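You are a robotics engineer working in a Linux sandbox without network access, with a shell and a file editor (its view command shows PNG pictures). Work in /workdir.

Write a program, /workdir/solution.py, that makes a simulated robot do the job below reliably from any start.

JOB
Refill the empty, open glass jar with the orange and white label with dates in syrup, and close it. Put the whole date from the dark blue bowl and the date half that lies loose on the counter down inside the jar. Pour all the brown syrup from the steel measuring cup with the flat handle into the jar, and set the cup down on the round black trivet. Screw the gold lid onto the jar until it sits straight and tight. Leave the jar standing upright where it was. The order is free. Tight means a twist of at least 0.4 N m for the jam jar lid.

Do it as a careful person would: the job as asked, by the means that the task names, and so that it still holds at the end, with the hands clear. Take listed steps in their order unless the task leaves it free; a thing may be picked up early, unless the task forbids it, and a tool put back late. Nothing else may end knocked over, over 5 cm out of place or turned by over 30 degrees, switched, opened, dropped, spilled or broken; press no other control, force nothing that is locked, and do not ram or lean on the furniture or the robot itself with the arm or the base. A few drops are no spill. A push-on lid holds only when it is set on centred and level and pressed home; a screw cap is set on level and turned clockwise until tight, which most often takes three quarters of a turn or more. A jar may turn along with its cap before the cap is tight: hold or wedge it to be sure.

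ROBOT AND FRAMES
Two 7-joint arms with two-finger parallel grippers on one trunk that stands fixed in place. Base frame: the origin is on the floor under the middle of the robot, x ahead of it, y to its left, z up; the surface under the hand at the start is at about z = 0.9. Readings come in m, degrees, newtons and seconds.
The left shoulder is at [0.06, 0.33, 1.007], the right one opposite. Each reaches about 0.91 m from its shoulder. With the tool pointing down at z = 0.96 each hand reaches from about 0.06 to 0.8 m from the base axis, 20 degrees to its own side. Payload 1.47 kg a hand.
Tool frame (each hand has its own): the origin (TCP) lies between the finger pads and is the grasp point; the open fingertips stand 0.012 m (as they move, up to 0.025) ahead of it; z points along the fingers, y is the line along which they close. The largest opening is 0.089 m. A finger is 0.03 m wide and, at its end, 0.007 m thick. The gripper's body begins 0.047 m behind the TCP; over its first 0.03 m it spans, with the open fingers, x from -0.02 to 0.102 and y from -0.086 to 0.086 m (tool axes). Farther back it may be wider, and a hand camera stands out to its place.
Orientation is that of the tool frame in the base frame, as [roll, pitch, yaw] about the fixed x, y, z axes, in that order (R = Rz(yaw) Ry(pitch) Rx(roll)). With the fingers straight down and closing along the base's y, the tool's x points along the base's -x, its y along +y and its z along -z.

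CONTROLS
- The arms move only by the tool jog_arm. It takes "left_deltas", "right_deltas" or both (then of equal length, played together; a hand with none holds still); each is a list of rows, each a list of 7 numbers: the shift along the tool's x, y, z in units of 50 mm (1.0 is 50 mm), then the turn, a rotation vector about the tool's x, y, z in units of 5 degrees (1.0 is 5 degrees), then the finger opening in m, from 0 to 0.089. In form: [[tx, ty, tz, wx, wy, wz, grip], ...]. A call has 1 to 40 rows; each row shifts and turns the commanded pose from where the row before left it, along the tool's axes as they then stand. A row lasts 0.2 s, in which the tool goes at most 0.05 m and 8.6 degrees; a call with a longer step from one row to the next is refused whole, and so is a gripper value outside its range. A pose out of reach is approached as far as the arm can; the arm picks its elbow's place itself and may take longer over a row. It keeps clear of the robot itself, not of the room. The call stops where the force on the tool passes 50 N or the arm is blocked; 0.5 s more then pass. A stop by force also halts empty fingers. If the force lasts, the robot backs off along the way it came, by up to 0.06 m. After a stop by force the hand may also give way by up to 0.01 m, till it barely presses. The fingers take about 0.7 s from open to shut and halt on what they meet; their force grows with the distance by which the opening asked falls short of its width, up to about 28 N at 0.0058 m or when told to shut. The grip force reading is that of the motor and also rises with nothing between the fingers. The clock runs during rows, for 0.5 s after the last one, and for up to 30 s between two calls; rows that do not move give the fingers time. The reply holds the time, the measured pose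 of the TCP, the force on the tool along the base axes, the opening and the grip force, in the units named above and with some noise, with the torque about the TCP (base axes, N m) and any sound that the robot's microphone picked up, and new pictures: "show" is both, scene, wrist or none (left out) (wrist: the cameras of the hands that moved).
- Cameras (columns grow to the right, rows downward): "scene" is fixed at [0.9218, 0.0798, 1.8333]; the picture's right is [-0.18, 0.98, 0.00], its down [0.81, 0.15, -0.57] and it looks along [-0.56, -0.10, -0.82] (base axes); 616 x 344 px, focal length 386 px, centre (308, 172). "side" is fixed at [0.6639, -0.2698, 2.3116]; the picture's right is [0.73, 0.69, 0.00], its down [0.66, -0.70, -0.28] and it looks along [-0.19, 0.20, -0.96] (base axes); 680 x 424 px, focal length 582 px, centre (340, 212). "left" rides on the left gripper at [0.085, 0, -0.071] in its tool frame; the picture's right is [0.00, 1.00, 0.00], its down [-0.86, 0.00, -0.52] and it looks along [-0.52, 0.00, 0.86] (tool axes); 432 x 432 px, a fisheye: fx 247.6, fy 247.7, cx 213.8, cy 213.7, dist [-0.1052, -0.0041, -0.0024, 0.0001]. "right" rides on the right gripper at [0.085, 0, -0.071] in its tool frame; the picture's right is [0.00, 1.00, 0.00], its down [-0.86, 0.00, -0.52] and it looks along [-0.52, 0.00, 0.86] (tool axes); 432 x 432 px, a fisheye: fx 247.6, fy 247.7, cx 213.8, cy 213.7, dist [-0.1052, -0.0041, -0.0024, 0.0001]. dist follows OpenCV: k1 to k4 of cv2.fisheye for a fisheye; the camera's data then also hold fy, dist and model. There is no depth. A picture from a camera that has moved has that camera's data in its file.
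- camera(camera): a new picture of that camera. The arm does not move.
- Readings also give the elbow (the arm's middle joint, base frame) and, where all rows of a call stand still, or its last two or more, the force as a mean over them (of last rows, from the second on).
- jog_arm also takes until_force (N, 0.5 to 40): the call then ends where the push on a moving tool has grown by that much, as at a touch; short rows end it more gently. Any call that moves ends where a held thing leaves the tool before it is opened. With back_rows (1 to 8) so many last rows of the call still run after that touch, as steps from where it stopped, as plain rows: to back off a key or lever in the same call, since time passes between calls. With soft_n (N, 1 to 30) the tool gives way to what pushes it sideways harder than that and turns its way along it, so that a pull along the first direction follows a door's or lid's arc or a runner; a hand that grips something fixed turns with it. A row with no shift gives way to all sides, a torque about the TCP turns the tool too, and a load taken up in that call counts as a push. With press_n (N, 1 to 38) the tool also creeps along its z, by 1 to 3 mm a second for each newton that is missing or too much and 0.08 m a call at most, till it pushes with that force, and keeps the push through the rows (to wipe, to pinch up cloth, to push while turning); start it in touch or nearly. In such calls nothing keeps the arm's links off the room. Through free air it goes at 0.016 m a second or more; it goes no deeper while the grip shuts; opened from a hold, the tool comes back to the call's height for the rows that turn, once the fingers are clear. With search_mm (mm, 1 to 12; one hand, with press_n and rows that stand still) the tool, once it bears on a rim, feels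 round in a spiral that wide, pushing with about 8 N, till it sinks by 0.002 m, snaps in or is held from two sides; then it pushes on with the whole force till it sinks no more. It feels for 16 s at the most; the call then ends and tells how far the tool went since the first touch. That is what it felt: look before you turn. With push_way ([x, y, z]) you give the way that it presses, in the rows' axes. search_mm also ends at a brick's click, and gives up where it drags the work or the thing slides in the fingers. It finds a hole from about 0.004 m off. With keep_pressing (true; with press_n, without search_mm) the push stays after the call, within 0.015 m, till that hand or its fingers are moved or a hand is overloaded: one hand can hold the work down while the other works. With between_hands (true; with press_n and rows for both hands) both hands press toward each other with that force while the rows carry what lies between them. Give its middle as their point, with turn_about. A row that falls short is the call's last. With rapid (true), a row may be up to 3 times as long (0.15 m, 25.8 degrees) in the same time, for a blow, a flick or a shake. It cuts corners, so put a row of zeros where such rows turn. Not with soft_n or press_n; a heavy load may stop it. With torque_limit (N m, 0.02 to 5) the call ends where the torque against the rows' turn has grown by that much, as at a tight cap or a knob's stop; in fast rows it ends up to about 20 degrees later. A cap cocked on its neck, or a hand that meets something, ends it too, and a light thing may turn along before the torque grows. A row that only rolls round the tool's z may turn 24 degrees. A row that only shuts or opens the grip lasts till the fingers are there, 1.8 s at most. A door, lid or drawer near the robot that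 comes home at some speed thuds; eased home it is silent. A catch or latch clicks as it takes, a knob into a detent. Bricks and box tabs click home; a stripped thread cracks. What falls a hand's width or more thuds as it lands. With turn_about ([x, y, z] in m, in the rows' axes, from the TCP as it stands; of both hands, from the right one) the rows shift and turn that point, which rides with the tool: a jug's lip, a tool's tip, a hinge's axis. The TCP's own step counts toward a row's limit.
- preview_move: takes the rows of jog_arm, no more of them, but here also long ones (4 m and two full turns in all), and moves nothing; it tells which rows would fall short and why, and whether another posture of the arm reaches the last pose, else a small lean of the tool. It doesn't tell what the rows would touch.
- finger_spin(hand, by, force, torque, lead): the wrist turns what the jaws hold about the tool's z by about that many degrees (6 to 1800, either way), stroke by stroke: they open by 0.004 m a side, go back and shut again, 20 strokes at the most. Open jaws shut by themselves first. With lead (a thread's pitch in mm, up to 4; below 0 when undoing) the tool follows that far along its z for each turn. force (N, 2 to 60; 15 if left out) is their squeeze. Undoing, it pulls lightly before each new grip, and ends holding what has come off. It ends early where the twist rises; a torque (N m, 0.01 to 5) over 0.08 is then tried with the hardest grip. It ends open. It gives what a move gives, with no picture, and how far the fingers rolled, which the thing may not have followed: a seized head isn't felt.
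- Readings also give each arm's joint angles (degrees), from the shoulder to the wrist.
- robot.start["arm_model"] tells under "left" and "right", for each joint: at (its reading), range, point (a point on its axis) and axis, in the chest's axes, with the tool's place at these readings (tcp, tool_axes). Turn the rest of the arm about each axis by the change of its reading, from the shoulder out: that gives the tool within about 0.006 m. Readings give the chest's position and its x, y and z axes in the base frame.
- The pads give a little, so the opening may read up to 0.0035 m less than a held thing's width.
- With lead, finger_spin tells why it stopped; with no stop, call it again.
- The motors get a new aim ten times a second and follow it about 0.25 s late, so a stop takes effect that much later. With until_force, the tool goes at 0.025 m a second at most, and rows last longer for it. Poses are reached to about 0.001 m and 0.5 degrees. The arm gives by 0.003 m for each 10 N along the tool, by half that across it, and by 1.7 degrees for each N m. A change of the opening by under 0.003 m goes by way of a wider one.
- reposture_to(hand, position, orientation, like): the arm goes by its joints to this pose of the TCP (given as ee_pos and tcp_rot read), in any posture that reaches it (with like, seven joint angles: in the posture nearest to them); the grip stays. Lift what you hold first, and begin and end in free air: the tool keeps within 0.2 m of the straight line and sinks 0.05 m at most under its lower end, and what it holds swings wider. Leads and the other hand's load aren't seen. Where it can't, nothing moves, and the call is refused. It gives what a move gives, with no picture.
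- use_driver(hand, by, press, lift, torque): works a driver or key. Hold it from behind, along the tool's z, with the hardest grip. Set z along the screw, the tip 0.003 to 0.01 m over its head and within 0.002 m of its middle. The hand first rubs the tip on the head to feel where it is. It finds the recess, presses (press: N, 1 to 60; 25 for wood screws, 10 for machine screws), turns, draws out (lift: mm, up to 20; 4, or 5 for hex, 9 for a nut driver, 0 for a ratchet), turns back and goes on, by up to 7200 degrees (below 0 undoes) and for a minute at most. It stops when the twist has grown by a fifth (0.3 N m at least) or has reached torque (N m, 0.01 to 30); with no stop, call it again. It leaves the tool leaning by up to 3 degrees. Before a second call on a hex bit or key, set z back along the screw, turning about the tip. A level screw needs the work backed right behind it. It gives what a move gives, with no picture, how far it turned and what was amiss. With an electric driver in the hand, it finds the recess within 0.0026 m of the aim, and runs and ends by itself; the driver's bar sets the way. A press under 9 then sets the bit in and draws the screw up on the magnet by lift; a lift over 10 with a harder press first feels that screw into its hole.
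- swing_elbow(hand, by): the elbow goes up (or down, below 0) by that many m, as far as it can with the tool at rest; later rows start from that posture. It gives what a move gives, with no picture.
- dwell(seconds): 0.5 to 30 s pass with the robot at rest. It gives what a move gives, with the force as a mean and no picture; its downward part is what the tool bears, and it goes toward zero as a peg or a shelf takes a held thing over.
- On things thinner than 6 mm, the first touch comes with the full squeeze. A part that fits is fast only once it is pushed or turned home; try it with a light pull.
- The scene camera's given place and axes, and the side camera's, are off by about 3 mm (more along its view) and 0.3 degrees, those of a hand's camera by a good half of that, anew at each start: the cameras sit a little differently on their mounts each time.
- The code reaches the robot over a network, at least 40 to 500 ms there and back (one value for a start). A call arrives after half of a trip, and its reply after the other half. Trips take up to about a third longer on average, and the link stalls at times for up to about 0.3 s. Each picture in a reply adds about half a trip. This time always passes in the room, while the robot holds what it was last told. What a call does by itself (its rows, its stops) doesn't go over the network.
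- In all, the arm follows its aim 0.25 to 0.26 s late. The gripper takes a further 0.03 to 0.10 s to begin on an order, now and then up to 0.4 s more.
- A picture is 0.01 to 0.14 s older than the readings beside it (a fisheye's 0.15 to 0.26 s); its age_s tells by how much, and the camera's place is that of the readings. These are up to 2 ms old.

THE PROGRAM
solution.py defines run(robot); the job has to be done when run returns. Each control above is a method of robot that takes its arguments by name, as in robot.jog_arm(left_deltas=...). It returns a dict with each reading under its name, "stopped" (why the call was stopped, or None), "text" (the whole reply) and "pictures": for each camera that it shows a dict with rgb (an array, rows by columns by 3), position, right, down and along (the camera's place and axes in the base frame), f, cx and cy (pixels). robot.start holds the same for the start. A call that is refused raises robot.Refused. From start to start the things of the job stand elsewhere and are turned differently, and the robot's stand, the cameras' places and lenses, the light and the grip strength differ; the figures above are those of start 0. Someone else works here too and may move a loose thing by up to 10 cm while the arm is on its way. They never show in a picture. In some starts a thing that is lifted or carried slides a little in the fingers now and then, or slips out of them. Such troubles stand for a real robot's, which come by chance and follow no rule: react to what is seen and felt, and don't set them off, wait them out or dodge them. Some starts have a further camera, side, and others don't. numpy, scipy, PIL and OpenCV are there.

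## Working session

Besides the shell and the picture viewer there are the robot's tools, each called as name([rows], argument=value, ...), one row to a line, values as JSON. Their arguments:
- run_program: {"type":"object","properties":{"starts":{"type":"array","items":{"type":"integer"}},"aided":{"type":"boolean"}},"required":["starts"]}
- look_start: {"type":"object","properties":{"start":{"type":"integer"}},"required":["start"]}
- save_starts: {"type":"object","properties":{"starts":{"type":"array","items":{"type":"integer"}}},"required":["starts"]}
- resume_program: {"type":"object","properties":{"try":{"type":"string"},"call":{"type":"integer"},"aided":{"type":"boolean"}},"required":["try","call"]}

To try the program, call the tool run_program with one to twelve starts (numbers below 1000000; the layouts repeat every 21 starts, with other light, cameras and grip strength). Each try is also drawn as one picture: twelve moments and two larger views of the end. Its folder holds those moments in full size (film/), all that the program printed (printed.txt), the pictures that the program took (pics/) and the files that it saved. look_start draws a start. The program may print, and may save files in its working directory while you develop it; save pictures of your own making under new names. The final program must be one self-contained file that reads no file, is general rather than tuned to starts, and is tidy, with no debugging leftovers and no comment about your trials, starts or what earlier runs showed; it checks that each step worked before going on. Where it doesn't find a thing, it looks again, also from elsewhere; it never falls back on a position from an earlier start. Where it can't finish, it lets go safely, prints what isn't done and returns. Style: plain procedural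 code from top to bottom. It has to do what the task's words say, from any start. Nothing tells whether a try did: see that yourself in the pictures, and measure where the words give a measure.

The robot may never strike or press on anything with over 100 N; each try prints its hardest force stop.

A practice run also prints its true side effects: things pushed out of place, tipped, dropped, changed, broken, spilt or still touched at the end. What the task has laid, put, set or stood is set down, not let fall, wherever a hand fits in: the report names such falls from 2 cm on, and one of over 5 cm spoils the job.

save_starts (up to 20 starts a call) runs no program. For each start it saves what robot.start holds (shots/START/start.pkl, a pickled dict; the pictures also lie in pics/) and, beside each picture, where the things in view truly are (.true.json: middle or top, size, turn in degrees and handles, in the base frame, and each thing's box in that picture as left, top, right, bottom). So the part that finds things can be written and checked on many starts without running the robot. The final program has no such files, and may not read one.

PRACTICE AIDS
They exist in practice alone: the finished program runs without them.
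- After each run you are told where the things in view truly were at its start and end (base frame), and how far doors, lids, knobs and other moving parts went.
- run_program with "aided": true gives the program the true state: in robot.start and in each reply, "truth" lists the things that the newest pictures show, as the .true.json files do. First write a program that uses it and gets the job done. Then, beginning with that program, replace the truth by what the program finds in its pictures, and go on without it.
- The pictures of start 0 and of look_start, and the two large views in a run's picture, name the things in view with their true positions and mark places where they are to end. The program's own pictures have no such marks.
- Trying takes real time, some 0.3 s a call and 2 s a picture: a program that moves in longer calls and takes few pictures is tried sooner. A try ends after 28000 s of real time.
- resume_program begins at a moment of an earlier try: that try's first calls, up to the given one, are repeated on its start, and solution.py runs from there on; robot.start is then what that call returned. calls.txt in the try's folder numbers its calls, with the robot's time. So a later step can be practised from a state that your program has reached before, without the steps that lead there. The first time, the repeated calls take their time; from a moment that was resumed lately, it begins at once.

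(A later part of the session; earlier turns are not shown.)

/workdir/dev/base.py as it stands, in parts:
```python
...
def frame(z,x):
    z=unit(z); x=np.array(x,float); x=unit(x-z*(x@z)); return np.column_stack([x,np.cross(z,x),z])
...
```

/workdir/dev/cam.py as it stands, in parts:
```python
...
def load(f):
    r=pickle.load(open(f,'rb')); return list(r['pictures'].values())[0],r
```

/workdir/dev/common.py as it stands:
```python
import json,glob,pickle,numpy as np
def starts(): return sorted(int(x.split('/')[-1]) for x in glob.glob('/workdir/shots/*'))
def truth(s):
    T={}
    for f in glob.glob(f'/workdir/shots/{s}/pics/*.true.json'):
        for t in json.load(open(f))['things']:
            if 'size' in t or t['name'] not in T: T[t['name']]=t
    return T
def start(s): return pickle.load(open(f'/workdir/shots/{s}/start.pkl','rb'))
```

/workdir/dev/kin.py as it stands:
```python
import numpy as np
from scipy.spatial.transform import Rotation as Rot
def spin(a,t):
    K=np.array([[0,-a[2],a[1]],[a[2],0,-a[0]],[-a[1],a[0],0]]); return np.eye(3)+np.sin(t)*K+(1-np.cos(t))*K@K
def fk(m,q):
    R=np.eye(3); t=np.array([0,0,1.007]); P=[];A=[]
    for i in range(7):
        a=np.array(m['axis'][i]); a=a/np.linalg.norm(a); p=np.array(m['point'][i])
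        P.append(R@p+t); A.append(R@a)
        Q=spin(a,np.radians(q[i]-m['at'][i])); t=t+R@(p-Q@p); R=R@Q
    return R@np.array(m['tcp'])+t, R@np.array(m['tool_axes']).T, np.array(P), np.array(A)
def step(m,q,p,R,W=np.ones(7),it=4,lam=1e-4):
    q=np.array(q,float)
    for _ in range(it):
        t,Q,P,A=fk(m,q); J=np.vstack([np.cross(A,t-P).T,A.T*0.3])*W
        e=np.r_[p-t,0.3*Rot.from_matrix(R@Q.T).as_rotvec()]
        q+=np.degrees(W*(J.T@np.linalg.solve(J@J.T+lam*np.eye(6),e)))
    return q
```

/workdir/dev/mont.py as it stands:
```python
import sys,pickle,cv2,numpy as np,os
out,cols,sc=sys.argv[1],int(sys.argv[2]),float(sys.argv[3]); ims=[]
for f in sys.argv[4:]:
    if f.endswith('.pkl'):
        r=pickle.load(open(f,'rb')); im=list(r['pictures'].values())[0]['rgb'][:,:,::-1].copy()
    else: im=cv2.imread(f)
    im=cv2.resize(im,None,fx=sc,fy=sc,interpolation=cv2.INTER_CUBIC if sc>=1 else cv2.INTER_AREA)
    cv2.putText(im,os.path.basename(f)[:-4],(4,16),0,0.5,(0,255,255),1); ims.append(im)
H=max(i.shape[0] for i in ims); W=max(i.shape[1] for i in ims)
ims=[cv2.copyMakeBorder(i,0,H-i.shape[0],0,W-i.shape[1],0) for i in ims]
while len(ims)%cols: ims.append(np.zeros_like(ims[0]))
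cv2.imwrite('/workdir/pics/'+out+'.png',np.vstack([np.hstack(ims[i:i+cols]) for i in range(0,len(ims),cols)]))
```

```bash
cd /workdir/dev; python3 - <<'E'
from kin import *
import pickle,glob
np.set_printoptions(precision=0,suppress=True,linewidth=200)
M,log=pickle.load(open(glob.glob('../runs/008*/log.pkl')[0],'rb'))
for l in log:
    m=M[l['h']]; q=l['q0']; w=Rot.from_matrix(l['R0'].T@l['R']).as_rotvec()
    for s in np.linspace(0,1,l['n']*2+1)[1:]:
        q=step(m,q,l['p0']+(np.array(l['p'])-l['p0'])*s,l['R0']@Rot.from_rotvec(w*s).as_matrix())
    t,Q,P,A=fk(m,l['q'])
    print(l['h'][0],np.array(l['q']).astype(int),(q-l['q']).astype(int) if l['pv'][0]=='e' else l['pv'].split(':')[2][:50],'fk %.1f'%(1000*np.linalg.norm(t-l['m'][0])),'err %.1f'%(1000*np.linalg.norm(l['p']-l['m'][0])))
E
```

```text
l [  39   35  -16   20   11  124 -145]  the arm is stretched; short by 0.03 m and 0.0 deg fk 0.6 err 69.2
l [  40    9  -16   71    2   99 -167] [-19  51   4 -95  15  43   5] fk 0.5 err 1.3
l [  -7   61  126   58  -85  149 -174]  joint 7 at its end (1 is at the shoulder); short  fk 0.5 err 32.6
l [  -5   62  127   57  -87  151 -175]  joint 7 at its end (1 is at the shoulder); short  fk 0.5 err 189.3
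l [  -8   62  127   61  -83  150 -174]  joint 7 at its end (1 is at the shoulder); short  fk 0.2 err 178.8
l [   3   52  112   20  -87  153 -162]  the arm is stretched; short by 0.009 m and 6.0 de fk 0.3 err 68.1
l [ -46   85  164   99  -49  159 -153] [2 0 1 0 0 1 3] fk 0.7 err 2.1
l [ -23   64  140   66  -78  144 -155] [0 0 0 0 0 0 0] fk 0.5 err 3.7
l [ -14   69  142   72  -86  154 -175]  joint 7 at its end (1 is at the shoulder); short  fk 0.3 err 87.0
l [  15   51  120   21  -91  155 -159]  the arm is stretched; short by 0.007 m and 3.0 de fk 0.4 err 75.6
l [ -27   73  133   70  -53  160 -128] [ 6  5  9 -2 -2  7  9] fk 0.2 err 0.9
l [  -6   62  117   35  -54  163 -132]  the arm would meet the robot's body; short by 0.0 fk 0.3 err 217.3
l [ -49  101  175  113  -49  129 -170] [15  0 10 -1 -4 10  9] fk 0.1 err 2.2
l [ -12   86  138  106  -82   96 -162] [0 0 0 0 0 0 0] fk 0.8 err 2.6
l [  22   58  126   30  -88  143 -175]  joint 7 at its end (1 is at the shoulder); short  fk 0.4 err 112.8
l [  23   58  125   28  -89  143 -175]  joint 7 at its end (1 is at the shoulder); short  fk 0.7 err 110.0
l [-21  88 145  79 -48 147 -73] [0 0 0 0 0 0 0] fk 0.5 err 2.1
l [-52 100 144  83 -39 115 -49] [  2   9  12   4 -10  -4  14] fk 0.5 err 40.2
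l [  13   48  103   32  -73  130 -101] [-1  0  3  1 -2  0  1] fk 0.7 err 2.7
l [-34  61 133 100 -47 120  -9] [-2 -2 -1  0  1 -2 -2] fk 0.5 err 1.9
l [-55  84 141 132 -59  93  23] [0 0 0 0 0 0 0] fk 0.4 err 2.1
l [-54  69 145 109 -42 127   3] [0 0 0 0 0 0 0] fk 0.4 err 1.2
l [-32  42 112  70 -46 120  21] [0 0 0 0 0 0 0] fk 0.5 err 2.1
l [-75  52 146 125 -56 101  89] [0 0 0 0 0 0 0] fk 0.6 err 2.4
l [-87  50 138 136 -22  47 168] [ 4  2 -2  0 -5  1  4] fk 0.6 err 2.4
l [-133    6  174   99    5   72  175]  joint 3, 7 at its end (1 is at the shoulder); sho fk 0.8 err 51.7
l [-133  -38  144   29    1  139  135] [ -7   4  24   4 -13  -1   7] fk 0.5 err 2.9
l [-47 -78  36 133  63  81 146] [-72 125 128   3 -98 -26  73] fk 0.4 err 1.5
r [ 27 -43  -2 148  74  50 -93] [0 0 0 0 0 0 0] fk 1.0 err 3.4
r [ 14   8 -11  68   1 103 -89] [0 0 0 0 0 0 0] fk 1.2 err 2.8
r [  -1   12  -15   65   18  129 -149] [0 0 0 0 0 0 0] fk 0.4 err 1.3
r [ 10 -19  21 118  26  56 -41] [0 0 0 0 0 0 0] fk 0.4 err 2.9
r [ 22 -22   0 127  76  41 -91] [0 0 0 0 0 0 0] fk 0.8 err 3.6
r [-27 -16  50 108   1  54  22] [ 1  0 -1  0 -1  0  0] fk 0.5 err 1.2
r [-14 -17  39 106 -17 116 -47] [-2  0  1  0  0  0  0] fk 0.4 err 2.2
r [-22 -20  41 101  12  64   2] [1 0 0 0 0 0 0] fk 0.3 err 2.8
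r [-20  -4  39  90   3  93 -19] [0 0 0 0 0 0 0] fk 0.6 err 1.3
r [ -20  -11   -6   92   18  123 -137] [0 0 0 0 0 0 0] fk 0.5 err 1.8
r [  -8  -12    8  121   72   86 -108] [-2  0  1  0  0  0  0] fk 0.4 err 2.7
r [-47 -47  19 132  33  69 -41] [ 3  0 -1  0 -1 -1  1] fk 0.7 err 1.7
r [-32 -37  46 106  44  76 -37] [0 0 0 0 0 0 0] fk 0.4 err 4.1
r [-135  -40  127   23   38  120    5]  the arm is stretched; short by 0.013 m and 4.0 de fk 0.6 err 13.6
r [-135  -40  128   23   37  121    4]  the arm is stretched; short by 0.027 m and 7.0 de fk 0.3 err 190.0
r [-64 -81  65  95   9  91  65] [  4  11   7   0 -10   0   9] fk 0.6 err 1.0
r [-101  -79   67   70   -1  141   75] [0 0 0 0 0 0 0] fk 0.3 err 0.9
r [-120  -73   72   52    6  123   74] [0 0 0 0 0 0 0] fk 0.3 err 1.2
r [-68 -78  52 118  86  84 140] [0 0 0 0 0 0 0] fk 0.5 err 0.7
r [-74 -63  43 119  77  93 118] [0 0 0 0 0 0 0] fk 0.8 err 2.8
r [-111  -60   44   91   51  154  175]  the arm would meet the robot's body; short by 0.0 fk 0.3 err 9.6
r [-76 -73  39 108  49 127 115] [ 1  1  0  0  0 -1  1] fk 0.4 err 1.6
r [-97 -61  71  39  51 142 118] [ 0  0  0 -1  1  0  0] fk 0.3 err 1.8
r [-97 -54  50  71  58 132 145] [0 0 0 0 0 0 0] fk 0.4 err 0.4
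r [-94 -56  61  78  28 105  56] [0 0 0 0 0 0 0] fk 0.3 err 1.6
r [-33 -87  38 139  59  80 161] [-27 -17 -11  -2  15  27  -9] fk 0.9 err 2.0
r [-100  -41   99   52   34  140  162] [ 0  0 -1  0  1  0  0] fk 0.1 err 0.9
r [-55 -22  57 101  18  91 103] [0 0 0 0 0 0 0] fk 0.2 err 1.0
```

```bash
cd /workdir/dev
cat > p1_motion.py <<'E'
"""Refill the jar with dates in syrup and screw its lid on."""
import cv2
import numpy as np
from scipy import ndimage
from scipy.optimize import least_squares
from scipy.spatial.transform import Rotation

# Lengths are in metres and angles in degrees; heights are in the base frame.
COUNTER = 0.9
TRAVEL = COUNTER + 0.175
RADIUS = {"jar": 0.036, "lid": 0.0305, "cup": 0.039, "trivet": 0.09, "bowl": 0.069,
          "date": 0.021, "date half": 0.017}
TOP = {"jar": COUNTER + 0.103, "lid": COUNTER + 0.014, "cup": COUNTER + 0.052,
       "trivet": COUNTER + 0.018, "bowl": COUNTER + 0.038,
       "date": COUNTER + 0.019, "date half": COUNTER + 0.011}
MOUTH_RADIUS = 0.027
BOWL_FLOOR = 0.006
HANDLE_END = 0.126
HANDLE_GRASP = 0.07
CUP_LEAN = 20.0
HOLD_LEAN = 76.0
WIDE_OPEN = 0.089
UP = np.array([0.0, 0.0, 1.0])
SIDE = {"left": 1.0, "right": -1.0}
OTHER = {"left": "right", "right": "left"}

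# Balls (x, y, z, radius in the tool frame) that cover the hand behind its fingers.
HAND_BALLS = np.array([
    [0, 0.03, -0.068, 0.026], [0, -0.03, -0.068, 0.026], [0, 0.02, -0.11, 0.035],
    [0, -0.02, -0.11, 0.035], [0, 0, -0.16, 0.05], [0, 0, -0.21, 0.042], [0, 0, -0.26, 0.044],
    [0.094, 0, -0.084, 0.021], [0.06, 0, -0.106, 0.012],
    [-0.043, 0, -0.088, 0.017], [-0.043, 0, -0.108, 0.017]])

state = {}


# ---------------------------------------------------------------- geometry

def heading(azimuth):
    """Level unit vector."""
    return np.array([np.cos(np.radians(azimuth)), np.sin(np.radians(azimuth)), 0.0])


def azimuth_of(vector):
    return float(np.degrees(np.arctan2(vector[1], vector[0])))


def at_height(point, z):
    return np.array([point[0], point[1], z])


def apart(a, b):
    """Distance between two places as seen from above."""
    return float(np.hypot(a[0] - b[0], a[1] - b[1]))


def turned(axis, angle):
    return Rotation.from_rotvec(np.radians(angle) * np.asarray(axis, float)).as_matrix()


def tool_axes(azimuth, lean=0.0):
    """Fingers down, the camera's side toward azimuth, the fingers swung toward that side by lean."""
    side = heading(azimuth)
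    return np.column_stack([side, np.cross(-UP, side), -UP]) @ turned([0, 1, 0], lean)


def camera_side(axes):
    return azimuth_of(np.cross(UP, axes[:, 1]))


def tip_ahead(gap):
    """How far the fingertips stand ahead of the TCP."""
    return float(np.interp(gap, [0.025, 0.045, 0.061, 0.075, 0.089], [0.025, 0.0237, 0.0212, 0.0177, 0.0125]))


# ---------------------------------------------------------------- arm model and planning

def shoulder(hand):
    start = state["robot"].start
    return np.array(start["chest position"]) + start["arm_model"][hand]["point"][0]


def outward(hand, point):
    return azimuth_of(at_height(point, 0) - shoulder(hand))


def arm_chain(hand, joints):
    """TCP, tool axes, joint points and joint axes for each row of joint angles."""
    start = state["robot"].start
    model = start["arm_model"][hand]
    turn = np.tile(np.transpose(start["chest axes"]), (len(joints), 1, 1))
    shift = np.tile(start["chest position"], (len(joints), 1))
    points, axes = [], []
    for i in range(7):
        point = np.array(model["point"][i])
        axis = np.array(model["axis"][i]) / np.linalg.norm(model["axis"][i])
        points.append(turn @ point + shift)
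        axes.append(turn @ axis)
        turn = turn @ Rotation.from_rotvec(np.radians(joints[:, i, None] - model["at"][i]) * axis).as_matrix()
        shift = points[-1] - turn @ point
    return (turn @ model["tcp"] + shift, turn @ np.transpose(model["tool_axes"]),
            np.stack(points, 1), np.stack(axes, 1))


def follow(hand, joints, place, axes, rounds=4, free=np.ones(7)):
    """Take each row of joint angles to its pose by the least joint motion; also gives the miss."""
    joints = np.array(joints, float)
    for _ in range(rounds):
        tcp, tool, points, spins = arm_chain(hand, joints)
        error = np.hstack([place - tcp, 0.3 * Rotation.from_matrix(axes @ tool.transpose(0, 2, 1)).as_rotvec()])
        effect = np.concatenate([np.cross(spins, tcp[:, None] - points), 0.3 * spins], 2) * free[:, None]
        weights = np.linalg.solve(effect.transpose(0, 2, 1) @ effect + 1e-4 * np.eye(6), error[..., None])
        change = np.degrees(effect @ weights)[..., 0]
        joints += change / np.maximum(1, np.abs(change).max(1, keepdims=True) / 25)
    return joints, np.linalg.norm(error, axis=1)


def ease(hand, joints):
    """Degrees left before a joint's end, a stretched elbow or a straight or folded wrist."""
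    low, high = np.array(state["robot"].start["arm_model"][hand]["range"]).T
    low[3], high[3], low[5], high[5] = 22.0, 172.0, 5.0, 160.0
    return np.minimum(joints - low, high - joints).min(1)


def postures(hand, poses):
    """Elbow-up postures for each pose, and how easy each is (below zero: out of reach)."""
    seeds = np.array([[-swivel, -5, swivel, 95, wrist, 90, 0]
                      for swivel in (0, -35, 35) for wrist in (0, -110, 110)], float)
    joints = np.tile(seeds, (len(poses), 1))
    places = np.repeat([place for place, _ in poses], len(seeds), 0)
    axes = np.repeat([axes for _, axes in poses], len(seeds), 0)
    joints[:, 0] -= SIDE[hand] * np.array([outward(hand, wrist) for wrist in places - 0.25 * axes[:, :, 2]])
    _, tool, _, spins = arm_chain(hand, joints)
    roll = Rotation.from_matrix(axes @ tool.transpose(0, 2, 1)).as_quat()
    joints[:, 6] = 2 * np.degrees(np.arctan2((roll[:, :3] * spins[:, 6]).sum(1), roll[:, 3]))
    joints, miss = follow(hand, joints, places, axes, 24, np.array([1, 1, 0, 1, 1, 1, 1.0]))
    joints = (joints + 180) % 360 - 180
    value = np.minimum(ease(hand, joints), 35) * (1 - np.abs(joints[:, 2]) / 350)
    raised = arm_chain(hand, joints)[2][:, 3, 2] > shoulder(hand)[2] + 0.08
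    value[(miss > 0.001) | ~raised] = -100
    return joints.reshape(len(poses), -1, 7), value.reshape(len(poses), -1)


def best_postures(hand, poses):
    joints, value = postures(hand, poses)
    return joints[np.arange(len(poses)), value.argmax(1)], value.max(1)


def arm_balls(hand, joints, gap):
    """Centres (one set for each row of joint angles) and radii of balls that cover the arm."""
    fingers = [[x, side * (gap / 2 + y), z + tip_ahead(gap), radius] for side in (-1, 1)
               for x, y, z, radius in ((0.008, 0.004, -0.008, 0.008), (-0.008, 0.004, -0.008, 0.008),
                                       (0, 0.004, -0.035, 0.015), (0, 0.025, -0.075, 0.02))]
    balls = np.vstack([fingers, HAND_BALLS])
    tcp, tool, points, _ = arm_chain(hand, joints)
    on_hand = tcp[:, None] + balls[:, :3] @ tool.transpose(0, 2, 1)
    forearm = np.linspace(points[:, 5], points[:, 3], 6, axis=1)
    return np.concatenate([on_hand, forearm], 1), np.r_[balls[:, 3], 0.05, np.full(5, 0.075)]


def posts(without=()):
    """The known things and the robot's own columns as upright cylinders: x, y, radius, top."""
    found = [[*shoulder(hand)[:2], 0.075, shoulder(hand)[2] + 0.1] for hand in SIDE] + [[0, 0, 0.05, 2.0]]
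    for name, thing in state["things"].items():
        if name in without:
            continue
        found.append([*thing["at"][:2], RADIUS[name], thing["at"][2]])
        if name == "cup":
            found += [[*(thing["at"] + along * heading(thing["turn"]))[:2], 0.015, thing["at"][2]]
                      for along in np.linspace(0.05, HANDLE_END - 0.01, 4)]
    return np.array(found)


def clearance(centres, radii, without=()):
    """Least distance from each set of balls to the things, leaving out the named ones."""
    post = posts(without)
    beside = np.linalg.norm(centres[:, :, None, :2] - post[:, :2], axis=3) - post[:, 2]
    above = centres[:, :, None, 2] - post[:, 3]
    distance = np.where((beside > 0) & (above > 0), np.hypot(beside, above), np.maximum(beside, above))
    return (distance - radii[:, None]).min((1, 2))


def choose_pose(hand, poses, gap, without=(), costs=0.0):
    """Of the poses, the one that is easiest to reach and clearest of other things, with its value."""
    joints, value = best_postures(hand, poses)
    _, value_above = best_postures(hand, [(at_height(place, max(TRAVEL, place[2])), axes) for place, axes in poses])
    value = np.minimum(value, value_above)
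    room = clearance(*arm_balls(hand, joints, gap), without)
    total = np.where((value > 2) & (room > 0), value + 1200 * np.minimum(room, 0.03) - costs, -np.inf)
    return poses[total.argmax()], total.max()


def leaning_out(hand, place, axes, angle):
    """The tool swung away from its shoulder, which lengthens the reach."""
    return turned(np.cross(heading(outward(hand, place)), UP), angle) @ axes


# ---------------------------------------------------------------- moving

def reading(hand, name):
    return np.array(state["reply"][f"{hand}_{name}"], float)


def pose(hand):
    return reading(hand, "ee_pos"), Rotation.from_euler("xyz", reading(hand, "tcp_rot"), degrees=True).as_matrix()


def jog(hand, rows, **options):
    """Play rows; tells whether all of them were carried out."""
    for first in range(0, len(rows), 40):
        reply = state["robot"].jog_arm(**{f"{hand}_deltas": rows[first:first + 40]}, **options)
        state["reply"] = reply
        cut_short = bool(reply["stopped"]) or "out of reach" in reply["text"]
        if cut_short or "press_n" in options:
            state["aim"][hand] = pose(hand)
        if cut_short:
            return False
    return True


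def still_rows(hand, count):
    return [[0.0] * 6 + [state["grip"][hand]]] * count


def glide(hand, poses, step=0.03, turn=7.0, rest=1, **options):
    """Take the tool through the poses along straight lines; tells whether it got to the last."""
    place, axes = state["aim"][hand]
    rows = []
    for goal, goal_axes in poses:
        spin = Rotation.from_matrix(axes.T @ goal_axes).as_rotvec()
        count = int(np.ceil(max(np.linalg.norm(goal - place) / step, np.degrees(np.linalg.norm(spin)) / turn, 1)))
        for _ in range(count):
            shift = axes.T @ (goal - place) / count
            rows.append([*(shift / 0.05).tolist(), *(np.degrees(spin) / count / 5).tolist(), state["grip"][hand]])
            axes = axes @ Rotation.from_rotvec(spin / count).as_matrix()
        place = goal
    state["aim"][hand] = (place, axes)
    return jog(hand, rows + still_rows(hand, rest), **options)


def move(hand, place, axes=None, **options):
    """A straight move that has to arrive."""
    axes = state["aim"][hand][1] if axes is None else axes
    if not glide(hand, [(place, axes)], **options):
        raise RuntimeError(f"the {hand} hand did not get where it should")


def move_exactly(hand, place, axes, **options):
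    """A straight move, and a second one for what the arm is still off by."""
    move(hand, place, axes, rest=2, **options)
    miss = place - pose(hand)[0]
    if np.linalg.norm(miss) > 0.0008:
        move(hand, place + 0.7 * miss, axes, rest=2)


def feel_down(hand, z, force=3.0, step=0.004):
    """Lower the tool to height z at most; tells whether it touched something."""
    place, axes = state["aim"][hand]
    return not glide(hand, [(at_height(place, z), axes)], step=step, until_force=force)


def set_grip(hand, gap):
    state["grip"][hand] = float(np.clip(gap, 0, WIDE_OPEN))
    jog(hand, still_rows(hand, 3))


def rise(hand, z=TRAVEL):
    """Straight up to height z, or up and toward the shoulder where the arm is too short for that."""
    for inward in (0.0, 0.0, 0.04, 0.08):
        place, axes = state["aim"][hand]
        if place[2] > z - 0.005:
            return
        goal = at_height(place, z) - inward * heading(outward(hand, place))
        glide(hand, [(place + share * (goal - place), axes) for share in (0.03, 0.1, 0.2, 1)], step=0.025, rest=0)
    if state["aim"][hand][0][2] < z - 0.005:
        raise RuntimeError(f"the {hand} hand cannot rise")


def swing(hand, joints):
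    """Go to a posture by the joints; tells whether the arm did."""
    tcp, tool, _, _ = arm_chain(hand, joints[None])
    try:
        state["reply"] = state["robot"].reposture_to(
            hand=hand, position=tcp[0].tolist(), like=joints.tolist(),
            orientation=Rotation.from_matrix(tool[0]).as_euler("xyz", degrees=True).tolist())
    except state["robot"].Refused:
        return False
    state["aim"][hand] = pose(hand) if state["reply"]["stopped"] else (tcp[0], tool[0])
    return not state["reply"]["stopped"]


def travel(hand, place, axes, joints=None):
    """Go over the things to a pose in free air, and arrive with the elbow up."""
    if joints is None:
        joints, value = (found[0] for found in best_postures(hand, [(place, axes)]))
        if value < 0:
            raise RuntimeError(f"the {hand} hand cannot reach that far")
    rise(hand)
    now = reading(hand, "joint angles")
    tcps, tools, _, _ = arm_chain(hand, np.linspace(now, joints, 11))
    sag = TRAVEL - tcps[:, 2].min()
    bulge = tcps[:, 0].max() - max(tcps[0, 0], tcps[-1, 0])
    if sag > 0.015 or bulge > 0.03 or not swing(hand, joints):
        halfway = (tcps[0] + tcps[-1]) / 2 + 0.05 * UP
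        between = follow(hand, [(now + joints) / 2], halfway, tools[5], 10)[0][0]
        if not (swing(hand, between) and swing(hand, joints)):
            raise RuntimeError(f"the {hand} arm finds no way")


def park(hand):
    """Take the hand out of the other one's way, with its camera on the work."""
    place = shoulder(hand) + [0.27, 0.17 * SIDE[hand], 0.23]
    if np.linalg.norm(place - pose(hand)[0]) > 0.01:
        travel(hand, place, tool_axes(90 * SIDE[hand], -10))
E
cat > p3_job.py <<'E'


# ---------------------------------------------------------------- the dates

def plan_pinch(name, hands, azimuths, z, gap):
    """The hand and pose to take a small thing from above."""
    at = state["things"][name]["at"]
    plans = []
    for hand in hands:
        poses, costs = [], []
        for azimuth in azimuths:
            for lean in (0, 6, 12, 18, 24):
                axes = leaning_out(hand, at, tool_axes(azimuth), lean)
                poses.append((at_height(at, z - 0.02) - 0.02 * axes[:, 2], axes))
                costs.append(2.5 * lean)
        grasp, value = choose_pose(hand, poses, gap, (name, "bowl"), np.array(costs))
        plans.append((value - 150 * max(0, apart(state["things"]["jar"]["at"], shoulder(hand)) - 0.55), hand, grasp))
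    value, hand, grasp = max(plans, key=lambda plan: plan[0])
    if not np.isfinite(value):
        raise RuntimeError(f"no hand can get at the {name}")
    return hand, grasp
E
cat > t_plan.py <<'E'
import types,time,sys
from common import *
exec(open('p1_motion.py').read()); exec(open('p3_job.py').read())
np.set_printoptions(precision=3,suppress=True,linewidth=200)
NAMES={'date':'date','date half':'date half','jam jar lid':'lid','measuring cup':'cup','orange marmalade jar':'jar','trivet':'trivet'}
def setup(s):
    state['robot']=types.SimpleNamespace(start=start(s)); T=truth(s); th={}
    for k,n in NAMES.items():
        c=np.array(T[k]['centre'])
        if n=='cup': c=c-0.0435*heading(T[k]['yaw'])
        th[n]=dict(at=at_height(c,TOP[n]),turn=T[k]['yaw'])
    th['bowl']=dict(at=at_height(th['date']['at'],TOP['bowl']),turn=0)
    state['things']=th; return th
if __name__=='__main__':
  for s in starts():
    th=setup(s); o=f'{s:2d}'; t0=time.time()
    for n in ('date half','date'):
        try:
            h,(p,R)=plan_pinch(n,SIDE,[th[n]['turn'],th[n]['turn']+180],0.927,0.042)
            j,v=best_postures(h,[(p,R)]); o+=f" | {h[0]} az{camera_side(R):5.0f} lean{np.degrees(np.arccos(-R[2,2])):3.0f} e{v[0]:3.0f} c{clearance(*arm_balls(h,j,0.042),(n,'bowl'))[0]:.3f}"
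        except RuntimeError as e: o+=' | '+str(e)
    th['cup']=dict(at=at_height(th['trivet']['at'],0.97),turn=outward('right',th['trivet']['at'])+180)
    jar=th['jar']['at']; print(o,jar[:2],'%.1f'%(time.time()-t0))
    for h in SIDE:
        az=np.arange(-180,180,15); poses=[(at_height(jar,0.945)-0.005*tool_axes(a,76)[:,2],tool_axes(a,76)) for a in az]
        j,v=best_postures(h,poses); j2,v2=best_postures(h,[(at_height(p,TRAVEL),R) for p,R in poses])
        c,r=arm_balls(h,j,0.089); room=clearance(c,r,('jar','lid','date','date half'))
        js,vs=best_postures(OTHER[h],[(at_height(jar,1.05),tool_axes(a)) for a in az])
        print('    hold',h,' '.join(f"{a}:{min(x,y):.0f}/{1000*m:.0f}/{w:.0f},{k[6]:.0f}" for a,x,y,m,w,k in zip(az,v,v2,room,vs,js) if min(x,y)>3 and m>0.005 and w>0))
E
python3 t_plan.py
```

```text
 0 | r az  168 lean  0 e 35 c0.034 | r az  -90 lean 12 e 35 c0.100 [0.491 0.052] 0.1
    hold left -150:27/53/13,-160 -135:35/58/6,169 -120:35/44/19,154 -105:35/38/32,139 -90:35/30/35,132 -75:31/7/35,117 0:27/19/35,42 15:33/46/35,27 30:35/61/35,12 45:35/81/35,-3 60:35/86/35,-18 75:35/69/35,-33 90:10/55/35,-48
    hold right 0:33/19/35,33 15:25/46/35,48 30:12/61/35,63 45:3/74/35,78 60:19/75/35,93 75:30/69/35,108 90:35/55/35,123 105:35/50/35,138 120:35/23/23,149
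 1 | r az  143 lean  0 e 35 c0.040 | r az  -91 lean 18 e 35 c0.101 [ 0.328 -0.02 ] 0.1
    hold left 165:13/7/35,-116
    hold right 90:13/6/32,143 105:24/41/20,153 120:31/29/6,168 135:31/18/6,-168 150:32/12/20,-153 165:32/7/33,-142
 2 | r az   55 lean  0 e 35 c0.006 | r az  -90 lean 12 e 35 c0.090 [ 0.491 -0.141] 0.1
    hold left -135:34/19/16,159 -120:35/27/31,144 -105:35/30/35,129 -90:35/22/35,114 0:35/31/35,24 15:35/40/35,9 30:35/47/35,-6 45:18/46/35,-21
    hold right -105:24/24/27,-57 -90:32/22/27,-42 0:16/19/27,48 15:12/9/27,63 30:10/10/27,78 45:15/17/27,93 60:21/39/27,108 75:30/61/27,123 90:34/79/27,138 105:35/56/23,144 120:35/38/15,159 135:34/28/6,-168 150:27/26/19,-153
 3 | r az  -13 lean  0 e 35 c0.032 | r az  -90 lean 12 e 35 c0.100 [0.351 0.067] 0.1
    hold left 15:22/9/35,39 90:27/11/35,-36 105:16/36/35,-51 120:5/40/35,-66 165:12/18/35,-111
    hold right 15:26/9/35,57 30:20/37/35,72 45:13/27/35,87 60:10/28/35,102 75:20/35/35,117 90:25/47/35,132 105:33/52/32,136 120:35/40/22,151 135:35/31/8,166 150:35/27/17,-157 165:34/18/30,-142
 4 | r az   88 lean  0 e 35 c0.068 | r az  -90 lean 12 e 35 c0.100 [0.298 0.024] 0.1
    hold left -180:29/57/35,-124 -165:32/40/35,-139 -150:31/35/25,-147 -135:29/19/11,-162 105:10/13/35,-49 150:9/82/35,-94 165:20/62/35,-109
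    hold right -180:31/57/35,-128 -165:19/40/35,-113 105:21/39/27,145 120:31/68/13,160 135:32/90/13,-161 150:32/87/26,-146 165:32/62/32,-143
 5 | r az   54 lean  0 e 35 c0.037 | l az  -89 lean 12 e 35 c0.095 [0.401 0.132] 0.1
    hold left -180:14/53/35,-126 -165:25/76/34,-141 -150:32/68/24,-149 -135:32/50/10,-164 -120:31/38/8,166 -105:30/33/22,151 -90:24/24/32,136 15:13/7/35,39 30:25/44/35,24 45:30/57/35,9 60:31/47/35,-6 75:32/42/35,-21 90:32/43/35,-36 105:25/63/35,-51 120:14/53/35,-66
    hold right 0:35/6/35,30 15:32/41/35,45 30:23/44/35,60 45:9/57/35,75 60:6/73/35,90 75:21/75/35,105 90:31/83/35,120 105:35/90/35,135 120:35/53/32,139 135:35/22/19,154 150:35/17/5,-169
 6 | r az   28 lean  0 e 35 c0.060 | r az   89 lean 18 e 35 c0.100 [0.457 0.025] 0.1
    hold left -150:32/43/11,-163 -135:35/58/3,172 -120:35/55/16,157 -105:35/13/30,142 -60:21/16/35,102 -45:11/35/35,87 -30:11/35/35,72 -15:21/41/35,57 0:27/53/35,42 15:33/79/35,27 30:35/69/35,12 45:35/68/35,-3 60:35/76/35,-18 75:32/88/35,-33
    hold right -60:35/16/35,-22 -45:35/55/35,-7 -30:35/54/35,8 -15:35/63/35,23 0:32/75/35,38 15:24/57/35,53 30:11/51/35,68 60:17/53/35,98 75:28/63/35,113 90:34/82/35,128 105:35/67/32,143 120:35/58/18,155 135:35/41/4,170 150:35/11/4,-170
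 7 | r az   82 lean  0 e 35 c0.085 | r az  -90 lean 12 e 35 c0.100 [ 0.355 -0.206] 0.1
    hold left -150:35/42/23,150 -135:35/45/32,135 -120:35/43/32,143 -105:35/7/35,128 -90:30/33/35,113 -75:17/84/35,98 -45:19/80/35,68 -30:31/46/35,53
    hold right -180:17/78/35,-119 -165:11/44/35,-104 -150:11/42/35,-89 -135:17/71/35,-74 -120:23/43/35,-59 -105:26/7/35,-44 -90:26/33/35,-29 -75:25/75/35,-14 -60:25/66/35,1 -45:20/38/35,16 90:20/36/30,142 105:25/65/16,157 120:25/86/5,-170 135:26/99/18,-155 150:26/98/32,-140 165:23/99/35,-134
 8 | r az   29 lean  0 e 35 c0.056 | r az   90 lean 12 e 35 c0.097 [ 0.432 -0.188] 0.1
    hold left -135:35/32/26,146 -120:35/62/34,141 -105:35/52/35,126 -90:34/30/35,111 -30:28/24/35,51 -15:35/53/35,36 0:35/28/35,21 15:35/15/35,6 30:35/11/35,-9
    hold right -180:6/50/27,-126 -135:9/32/27,-81 -120:20/70/27,-66 -105:30/53/27,-51 -90:32/30/27,-36 -30:18/24/27,24 75:20/38/27,129 90:30/68/27,144 105:30/89/22,150 120:32/98/9,165 135:32/100/12,-162 150:28/106/24,-147 165:18/91/27,-141
 9 | r az  121 lean  0 e 35 c0.043 | r az  -92 lean 24 e 33 c0.079 [ 0.405 -0.198] 0.1
    hold left -150:22/41/17,156 -135:35/73/30,141 -120:35/74/34,141 -105:35/72/35,126 -90:32/66/35,111 -75:21/90/35,96 -60:4/78/35,81 -45:15/90/35,66 -30:30/86/35,51 -15:35/36/35,36 0:35/10/35,21
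    hold right -180:11/73/32,-123 -165:3/41/32,-108 -150:5/41/32,-93 -135:13/73/32,-78 -120:22/106/32,-63 -105:31/72/32,-48 -90:31/66/32,-33 -75:29/80/32,-18 -60:28/81/32,-3 -45:26/49/32,12 -30:13/9/32,27 75:16/20/32,132 90:28/56/28,147 105:28/84/20,153 120:30/99/7,168 135:31/98/15,-159 150:29/101/28,-144 165:20/107/32,-138
10 | l az   31 lean  0 e 35 c0.028 | r az   89 lean 18 e 35 c0.081 [ 0.469 -0.033] 0.1
    hold left -150:30/7/3,-171 -135:35/36/6,168 -120:35/46/20,153 -105:35/56/34,141 -90:34/43/35,126 -15:24/37/35,51 0:32/79/35,36 15:35/70/35,21 30:35/59/35,6 45:35/59/35,-9 60:35/67/35,-24
    hold right -15:33/37/35,27 0:27/53/35,42 15:20/42/35,57 30:9/39/35,72 45:12/39/35,87 60:22/43/35,102 75:29/57/35,117 90:34/81/35,132 105:35/71/31,140 120:35/54/18,155 135:35/46/4,170 150:32/31/11,-162
11 | l az  -24 lean  0 e 35 c0.054 | r az  -91 lean 18 e 35 c0.100 [0.375 0.1  ] 0.1
    hold left -180:19/40/35,-126 -165:29/15/34,-141 15:17/23/35,39 30:29/32/35,24 45:29/39/35,9 60:31/20/35,-6 75:32/19/35,-21 90:30/27/35,-36 105:21/48/35,-51 120:10/74/35,-66 165:8/28/35,-111
    hold right 0:35/8/35,36 15:31/33/35,51 30:22/55/35,66 45:8/52/35,81 60:5/52/35,96 75:20/54/35,111 90:30/67/35,126 105:34/85/34,141 120:35/74/27,145 135:35/62/14,160 150:35/33/11,-162 165:30/28/25,-147
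13 | l az -134 lean  0 e 35 c0.066 | r az  -90 lean 12 e 35 c0.087 [ 0.466 -0.157] 0.1
    hold left -135:35/15/19,154 -120:35/46/32,143 -105:35/49/35,128 -90:35/31/35,113 -30:23/39/35,53 -15:34/76/35,38 0:35/54/35,23 15:35/39/35,8 30:35/32/35,-7
    hold right -120:12/46/30,-70 -105:27/47/30,-55 -90:32/30/30,-40 -30:27/39/30,20 -15:16/22/30,35 60:16/19/30,110 75:26/49/30,125 90:32/81/30,140 105:33/97/26,146 120:32/94/13,161 135:32/77/8,-166 150:28/67/22,-151 165:14/51/30,-145
14 | l az  -73 lean  0 e 35 c0.054 | r az   89 lean 18 e 35 c0.101 [0.526 0.   ] 0.1
    hold left -135:35/29/11,163 -120:35/22/25,148 -15:20/21/35,50 0:30/22/35,35 15:35/38/35,20 30:35/61/35,5 45:35/79/35,-10 60:35/84/35,-25
    hold right -15:35/21/35,20 0:30/22/35,35 15:20/38/35,50 30:5/61/35,65 45:10/71/35,80 60:24/76/35,95 75:32/83/35,110 90:35/68/35,125 105:35/61/35,140 120:35/35/25,148 135:35/8/11,163
15 | l az  -69 lean  0 e 35 c0.045 | r az  -90 lean 12 e 35 c0.098 [0.335 0.011] 0.1
    hold left -180:26/25/35,-129 165:13/36/35,-114
    hold right -180:27/25/35,-131 15:15/9/35,64 90:16/21/35,139 105:27/52/25,147 120:32/61/12,162 135:32/49/6,-169 150:32/40/19,-154 165:32/36/32,-139
16 | l az  -75 lean  6 e 35 c0.006 | r az  -90 lean  6 e 35 c0.098 [ 0.397 -0.037] 0.1
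    hold left -165:32/13/22,-150 -150:35/41/9,-165 -135:35/66/3,172 -120:35/73/16,157 -105:34/68/30,142 -90:29/30/35,131 -30:18/34/35,71 -15:24/46/35,56 0:32/37/35,41 15:35/20/35,26 30:35/17/35,11 45:35/23/35,-4 60:35/35/35,-19 75:23/52/35,-34
    hold right -90:24/24/35,-43 -45:33/14/35,2 -30:33/32/35,17 -15:30/38/35,32 0:19/33/35,47 75:15/17/35,122 90:24/47/35,137 105:32/78/23,152 120:33/67/9,165 150:32/21/13,-161
17 | l az   22 lean  0 e 35 c0.022 | r az  -90 lean 12 e 35 c0.087 [ 0.472 -0.101] 0.1
    hold left -135:35/26/11,164 -120:35/45/26,149 -105:35/52/35,134 -90:35/27/35,119 -30:19/35/35,59 -15:30/76/35,44 0:35/72/35,29 15:35/53/35,14 30:35/45/35,-1 45:35/49/35,-16
    hold right -105:12/35/35,-59 -90:32/27/35,-44 -30:33/35/35,16 -15:25/49/35,31 0:18/27/35,46 15:14/14/35,61 45:15/15/35,91 60:18/30/35,106 75:27/52/35,121 90:33/81/35,136 105:34/77/29,142 120:35/58/16,157 135:35/47/5,-170 150:32/42/18,-155
18 | r az   -3 lean  0 e 35 c0.063 | r az  -91 lean 18 e 35 c0.093 [ 0.428 -0.267] 0.2
    hold left -135:28/46/32,131 -120:35/67/35,130 -105:35/61/35,115 -90:35/62/35,100 -75:21/48/35,85 -60:4/40/35,70 -45:18/80/35,55 -30:32/64/35,40 -15:35/38/35,25 0:35/9/35,10
    hold right 
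19 | l az   49 lean  0 e 35 c0.055 | r az   88 lean 24 e 33 c0.101 [ 0.43  -0.003] 0.1
    hold left -165:22/40/21,-154 -150:35/29/7,-167 -135:35/24/0,175 -120:35/23/14,160 15:34/12/35,26 30:35/19/35,11 45:35/40/35,-4 60:35/55/35,-19 75:32/66/35,-34
    hold right 15:21/12/35,57 30:16/19/35,72 45:4/30/35,87 60:18/34/35,102 75:24/45/35,117 90:32/67/35,132 105:35/88/28,147 120:35/86/13,160 150:35/42/8,-166 165:24/27/22,-153
```

```bash
cd /workdir/dev; cat > aid.py <<'E'


# ---- development aids
import pickle, time as _time
NAMES={'date':'date','date half':'date half','jam jar lid':'lid','measuring cup':'cup','orange marmalade jar':'jar','trivet':'trivet','date bowl':'bowl'}
TRUE={}
def brief(h,r):
    f=lambda k,n: '['+' '.join(f'{v:.{n}f}' for v in r[h+'_'+k])+']'
    return f"{h[0]} t{r['time_s']} p{f('ee_pos',4)} r{f('tcp_rot',1)} F{f('contact_force',0)} T{f('torque',2)} g{r[h+'_finger_gap']} {r[h+'_gripper_force']} q{f('joint angles',0)} "+' | '.join(l[:260] for l in r['text'].split('\n') if not l.startswith(('time_s','left_','right_','chest','right joints','left joints','stops so')))
class Spy:
    def __init__(s,robot):
        s.r=robot; s.start=robot.start; s.Refused=robot.Refused; s.n=0; s.log=open('log.txt','w'); s.take(robot.start); s.last=robot.start; s.tag=''
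    def take(s,r):
        for t in r.get('truth',[]):
            if t['name'] in NAMES:
                n=NAMES[t['name']]; o=TRUE.get(n)
                if o is None or np.abs(np.array(o['centre'])-t['centre']).max()>0.0015 or abs(o['yaw']-t['yaw'])>2 or abs(o['tilt']-t['tilt'])>1:
                    print('      #',n,t['centre'],t['yaw'],t['tilt'],file=s.log)
                TRUE[n]=t
    def __getattr__(s,k):
        def call(**kw):
            import inspect
            who='<'.join(f.function for f in inspect.stack(0)[1:5] if f.function not in('jog','run','<module>','_run'))
            try: r=getattr(s.r,k)(**kw)
            except s.r.Refused as e:
                s.n+=1; print(s.n,k,who,'REFUSED',e,file=s.log,flush=True); raise
            s.n+=1
            if k=='camera':
                print(s.n,'camera',kw['camera'],who,s.tag,file=s.log); s.take(r)
                p=r['pictures'][kw['camera']]
                pickle.dump(dict(pic={**p,'rgb':cv2.imencode('.png',p['rgb'])[1]},cam=kw['camera'],true=dict(TRUE),who=who,tag=s.tag,things=dict(state.get('things',{})),last={a:b for a,b in s.last.items() if a not in('pictures','truth','arm_model')}),open('c%03d.pkl'%s.n,'wb'))
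            elif k=='preview_move': print(s.n,k,r['text'][:200],file=s.log)
            else:
                h=kw.get('hand') or ('left' if 'left_deltas' in kw else 'right'); s.last=r
                print(s.n,who,brief(h,r),r.get(h+'_mean force') if k=='dwell' else '',file=s.log,flush=True)
            return r
        return call
def true_thing(n):
    if n=='bowl' and n not in TRUE: TRUE['bowl']={**TRUE['date'],'centre':[*TRUE['date']['centre'][:2],0.919],'foot_top_z':[0.9,0.938]}
    t=TRUE[n]; c=np.array(t['centre'])
    if n=='cup': c=c-0.0435*heading(t['yaw'])
    return dict(at=at_height(c,t['foot_top_z'][1]),turn=t['yaw'])
E
cat > e7.py <<'E'
def run(robot):
    robot=Spy(robot)
    state.update(robot=robot,reply=robot.start,things={},aim={},grip={})
    for h in SIDE: state['aim'][h]=pose(h); state['grip'][h]=0.089; set_grip(h,0.089)
    park('right'); park('left'); robot.camera(camera='scene')
    th=state['things']
    for n in ('jar','lid','cup','trivet'): th[n]=true_thing(n)
    jar=th['jar']['at']; lid=th['lid']['at']; A=90; T='left'; H='right'
    travel(T,at_height(lid,TRAVEL),tool_axes(0)); set_grip(T,0.075)
    move_exactly(T,at_height(lid,0.924),tool_axes(0),step=0.02); set_grip(T,0); rise(T)
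    travel(T,at_height(jar+0.16*heading(A),TRAVEL+0.02),tool_axes(A+45))
    R=tool_axes(A,76); p=at_height(jar,0.945)-0.005*R[:,2]; b=p-0.015*heading(A)
    travel(H,at_height(b,TRAVEL),R); robot.camera(camera=H)
    move_exactly(H,b,R,step=0.015); move_exactly(H,p,R,step=0.005); set_grip(H,0.075); set_grip(H,0); robot.camera(camera=H); robot.camera(camera='scene')
    move(T,at_height(jar,TRAVEL),tool_axes(A)); robot.camera(camera=T)
    move_exactly(T,at_height(jar,1.036),tool_axes(A),step=0.01); robot.camera(camera=T); robot.camera(camera=H)
    for sg in (1,-1): robot.preview_move(left_deltas=[[0,0,0.45,0,0,0,0.072]]+[[0,0,0,0,0,sg,0.072]]*20)
    feel_down(T,1.005,step=0.002); set_grip(T,0.072); robot.camera(camera=H)
    move(T,at_height(jar,1.016),tool_axes(A+40)); robot.camera(camera=H); robot.camera(camera=T); robot.camera(camera='scene')
    print(' '*3000+'.')
E
cat p1_motion.py aid.py e7.py > ../solution.py
```

```text
(no output)
```

resume_program(try="005_start0", call=109, aided=true)

```text
start 0: the program ran to its end; ended at 210 s after 38 calls; force stops 0; side effects: jam jar is still touched; picture: runs/009_start0/film.png
truly, at the start (base frame, m): date middle [0.693, -0.058, 0.916], turned -90.0 degrees; orange marmalade jar middle [0.491, 0.052, 0.951], turned -177.0 degrees; date half middle [0.309, 0.081, 0.906], turned 168.0 degrees; measuring cup middle [0.455, -0.251, 0.926], turned 98.0 degrees; trivet middle [0.359, 0.233, 0.909], turned -5.0 degrees; jam jar lid middle [0.34, -0.1, 0.907], turned -90.0 degrees
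truly, at the end (base frame, m): date middle [0.484, 0.046, 0.914], turned -38.0 degrees; orange marmalade jar middle [0.492, 0.052, 0.951], turned -178.0 degrees; date half middle [0.491, 0.071, 0.91], turned 177.0 degrees; measuring cup middle [0.328, 0.198, 0.944], turned -130.0 degrees; trivet middle [0.359, 0.233, 0.909], turned -5.0 degrees; jam jar lid middle [0.492, 0.052, 1.002], turned 0.0 degrees; date bowl middle [0.693, -0.058, 0.919], turned -90.0 degrees; oats dish middle [0.645, 0.4, 0.923], turned -90.0 degrees; vanilla bowl middle [0.816, 0.313, 0.919], turned -40.0 degrees; apple piece middle [0.791, -0.255, 1.031], turned -137.0 degrees; apple piece middle [0.765, -0.276, 1.047], turned -58.0 degrees; apple piece middle [0.802, -0.245, 1.05], turned -147.0 degrees; apple piece middle [0.827, -0.231, 1.048], turned -123.0 degrees; apple piece middle [0.772, -0.294, 1.025], turned -108.0 degrees
                                                                                                                                                                                                                                                                                                                                                                                                                                                                                                                                                                                                                                                                                                                                                                                                                                                                                                                                                                                                                                                                                                                                                                                                                                                                                                                                                                                                                                                                                                                               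                                                                                                                                                                                                                                                                                                                                                                                                                                                                                                                                                                                                                                                                                                                                                                                                                                                                                                                                                                                                                                                                   .
```

```bash
cd /workdir/runs/009*; grep -v '^ *$' printed.txt | cut -c1-200| tail; cut -c1-260 log.txt | sed -E 's/glide<//' | tail -42; python3 /workdir/dev/mont.py a 4 1 $(ls pics/*.png | tail -8)
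```

```text
                                                                                                                                                                                                        
4 swing<travel<park r t166.5 p[0.3294 -0.5003 1.2370] r[179.9 10.0 -90.2] F[0 -0 0] T[0.01 0.03 0.01] g0.0884 0.0 q[-39 -16 -0 87 8 115 54]  
5 swing<travel<park l t169.7 p[0.3303 0.5003 1.2368] r[179.9 10.1 90.0] F[0 -1 0] T[0.00 0.00 0.03] g0.0888 0.0 q[-37 -16 -1 87 8 115 55]  
6 camera scene _run_code<_run_module_as_main 
7 swing<travel l t171.6 p[0.3345 0.1988 1.2059] r[-179.7 4.9 46.0] F[0 0 -0] T[0.04 0.02 0.02] g0.0888 0.1 q[13 -25 6 100 7 107 66]  
8 swing<travel l t173.9 p[0.3408 -0.0993 1.0750] r[180.0 0.1 0.3] F[0 -0 1] T[-0.01 0.02 -0.01] g0.0888 0.1 q[55 7 2 91 -0 82 57]  
9 set_grip l t176.0 p[0.3397 -0.1005 1.0751] r[180.0 0.1 -0.2] F[-0 1 1] T[0.01 0.03 0.01] g0.075 0.1 q[55 7 2 91 -0 82 57]  
10 move<move_exactly l t178.6 p[0.3402 -0.0991 0.9242] r[180.0 0.1 -0.2] F[0 0 1] T[0.01 0.02 -0.01] g0.075 0.1 q[54 10 3 111 -0 58 57]  
11 move<move_exactly l t179.7 p[0.3403 -0.1001 0.9242] r[180.0 0.1 -0.2] F[0 0 -1] T[0.00 0.02 -0.01] g0.075 0.1 q[54 11 3 111 -0 58 57]  
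12 set_grip l t181.1 p[0.3403 -0.1002 0.9243] r[180.0 0.1 -0.2] F[0 -0 2] T[0.05 0.02 0.00] g0.0614 28.2 q[54 11 3 111 -0 58 57]  
13 rise l t183.2 p[0.3403 -0.1013 1.0746] r[180.0 0.2 -0.2] F[0 -0 -1] T[0.03 0.00 -0.02] g0.0614 27.6 q[54 7 4 90 -0 82 57]  
14 swing<travel l t185.7 p[0.4909 0.2126 1.0942] r[179.9 -0.3 134.7] F[0 0 -1] T[-0.02 -0.01 0.01] g0.0614 27.8 q[-22 -7 34 102 4 84 147]  
15 swing<travel r t189.9 p[0.4912 0.0322 1.0747] r[-179.2 -76.0 89.3] F[0 0 0] T[0.04 0.03 0.02] g0.0884 0.1 q[2 2 18 122 88 66 -121]  
16 camera right _run_code<_run_module_as_main 
      # lid [0.491, 0.212, 1.077] 45.0 0
      # bowl [0.693, -0.058, 0.919] -90.0 0
17 move<move_exactly r t192.8 p[0.4921 0.0325 0.9446] r[-179.1 -75.9 89.1] F[0 0 0] T[0.03 0.02 -0.01] g0.0884 0.0 q[3 16 18 125 94 63 -139]  
18 move<move_exactly r t193.9 p[0.4909 0.0324 0.9469] r[-179.2 -75.9 89.2] F[0 -0 0] T[0.00 0.03 0.01] g0.0884 0.0 q[3 16 18 125 94 63 -139]  
19 move<move_exactly r t195.7 p[0.4917 0.0475 0.9461] r[-179.1 -75.9 89.1] F[-1 -0 0] T[0.00 0.00 -0.01] g0.0884 0.1 q[5 17 18 124 95 61 -139]  
20 set_grip r t197.0 p[0.4917 0.0475 0.9461] r[-179.1 -75.9 89.1] F[-0 -0 -0] T[0.00 -0.02 -0.01] g0.075 0.0 q[5 17 18 124 95 61 -139]  
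21 set_grip r t198.4 p[0.4917 0.0475 0.9462] r[-179.1 -76.0 89.1] F[0 0 0] T[-0.02 0.01 -0.01] g0.0712 27.7 q[5 17 18 124 95 61 -139]  
22 camera right _run_code<_run_module_as_main 
23 camera scene _run_code<_run_module_as_main 
24 move l t200.7 p[0.4914 0.0523 1.0742] r[-179.9 0.1 90.2] F[-0 0 -0] T[0.00 0.02 -0.02] g0.0614 27.9 q[-8 9 45 91 -6 82 128]  
25 camera left _run_code<_run_module_as_main 
      # lid [0.492, 0.052, 1.057] 0.0 0
26 move<move_exactly l t202.6 p[0.4911 0.0519 1.0351] r[-179.9 0.1 90.3] F[-1 -0 -1] T[-0.04 0.04 0.02] g0.0614 27.7 q[-8 9 44 98 -6 76 128]  
27 move<move_exactly l t203.7 p[0.4911 0.0519 1.0352] r[-179.9 0.1 90.2] F[1 -0 -0] T[0.03 -0.01 0.01] g0.0614 27.4 q[-8 9 44 98 -6 76 128]  
28 camera left _run_code<_run_module_as_main 
      # lid [0.491, 0.052, 1.018] 0.0 0
29 camera right _run_code<_run_module_as_main 
30 preview_move every row is in reach
31 preview_move every row is in reach
32 feel_down l t206.0 p[0.4913 0.0520 1.0274] r[-179.9 0.1 90.3] F[0 0 -0] T[0.00 -0.03 0.01] g0.0614 27.7 q[-8 9 44 99 -6 75 128] stopped in row 7 (left hand): the force on the tool changed by as much as was asked; the commanded pose now lies on the row
33 set_grip l t207.3 p[0.4913 0.0520 1.0274] r[-179.9 0.1 89.8] F[0 -1 1] T[0.01 -0.04 -0.01] g0.0725 0.1 q[-8 9 44 99 -6 75 127]  
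34 camera right _run_code<_run_module_as_main 
      # date [0.484, 0.046, 0.914] -38.0 0
      # date half [0.491, 0.071, 0.91] 177.0 0
      # lid [0.492, 0.052, 1.002] 0.0 0
35 move l t209.4 p[0.4904 0.0521 1.0162] r[180.0 0.1 129.8] F[-0 -0 -0] T[0.01 -0.01 0.00] g0.0725 0.1 q[-4 8 39 101 -6 73 167]  
36 camera right _run_code<_run_module_as_main 
37 camera left _run_code<_run_module_as_main 
38 camera scene _run_code<_run_module_as_main 
```

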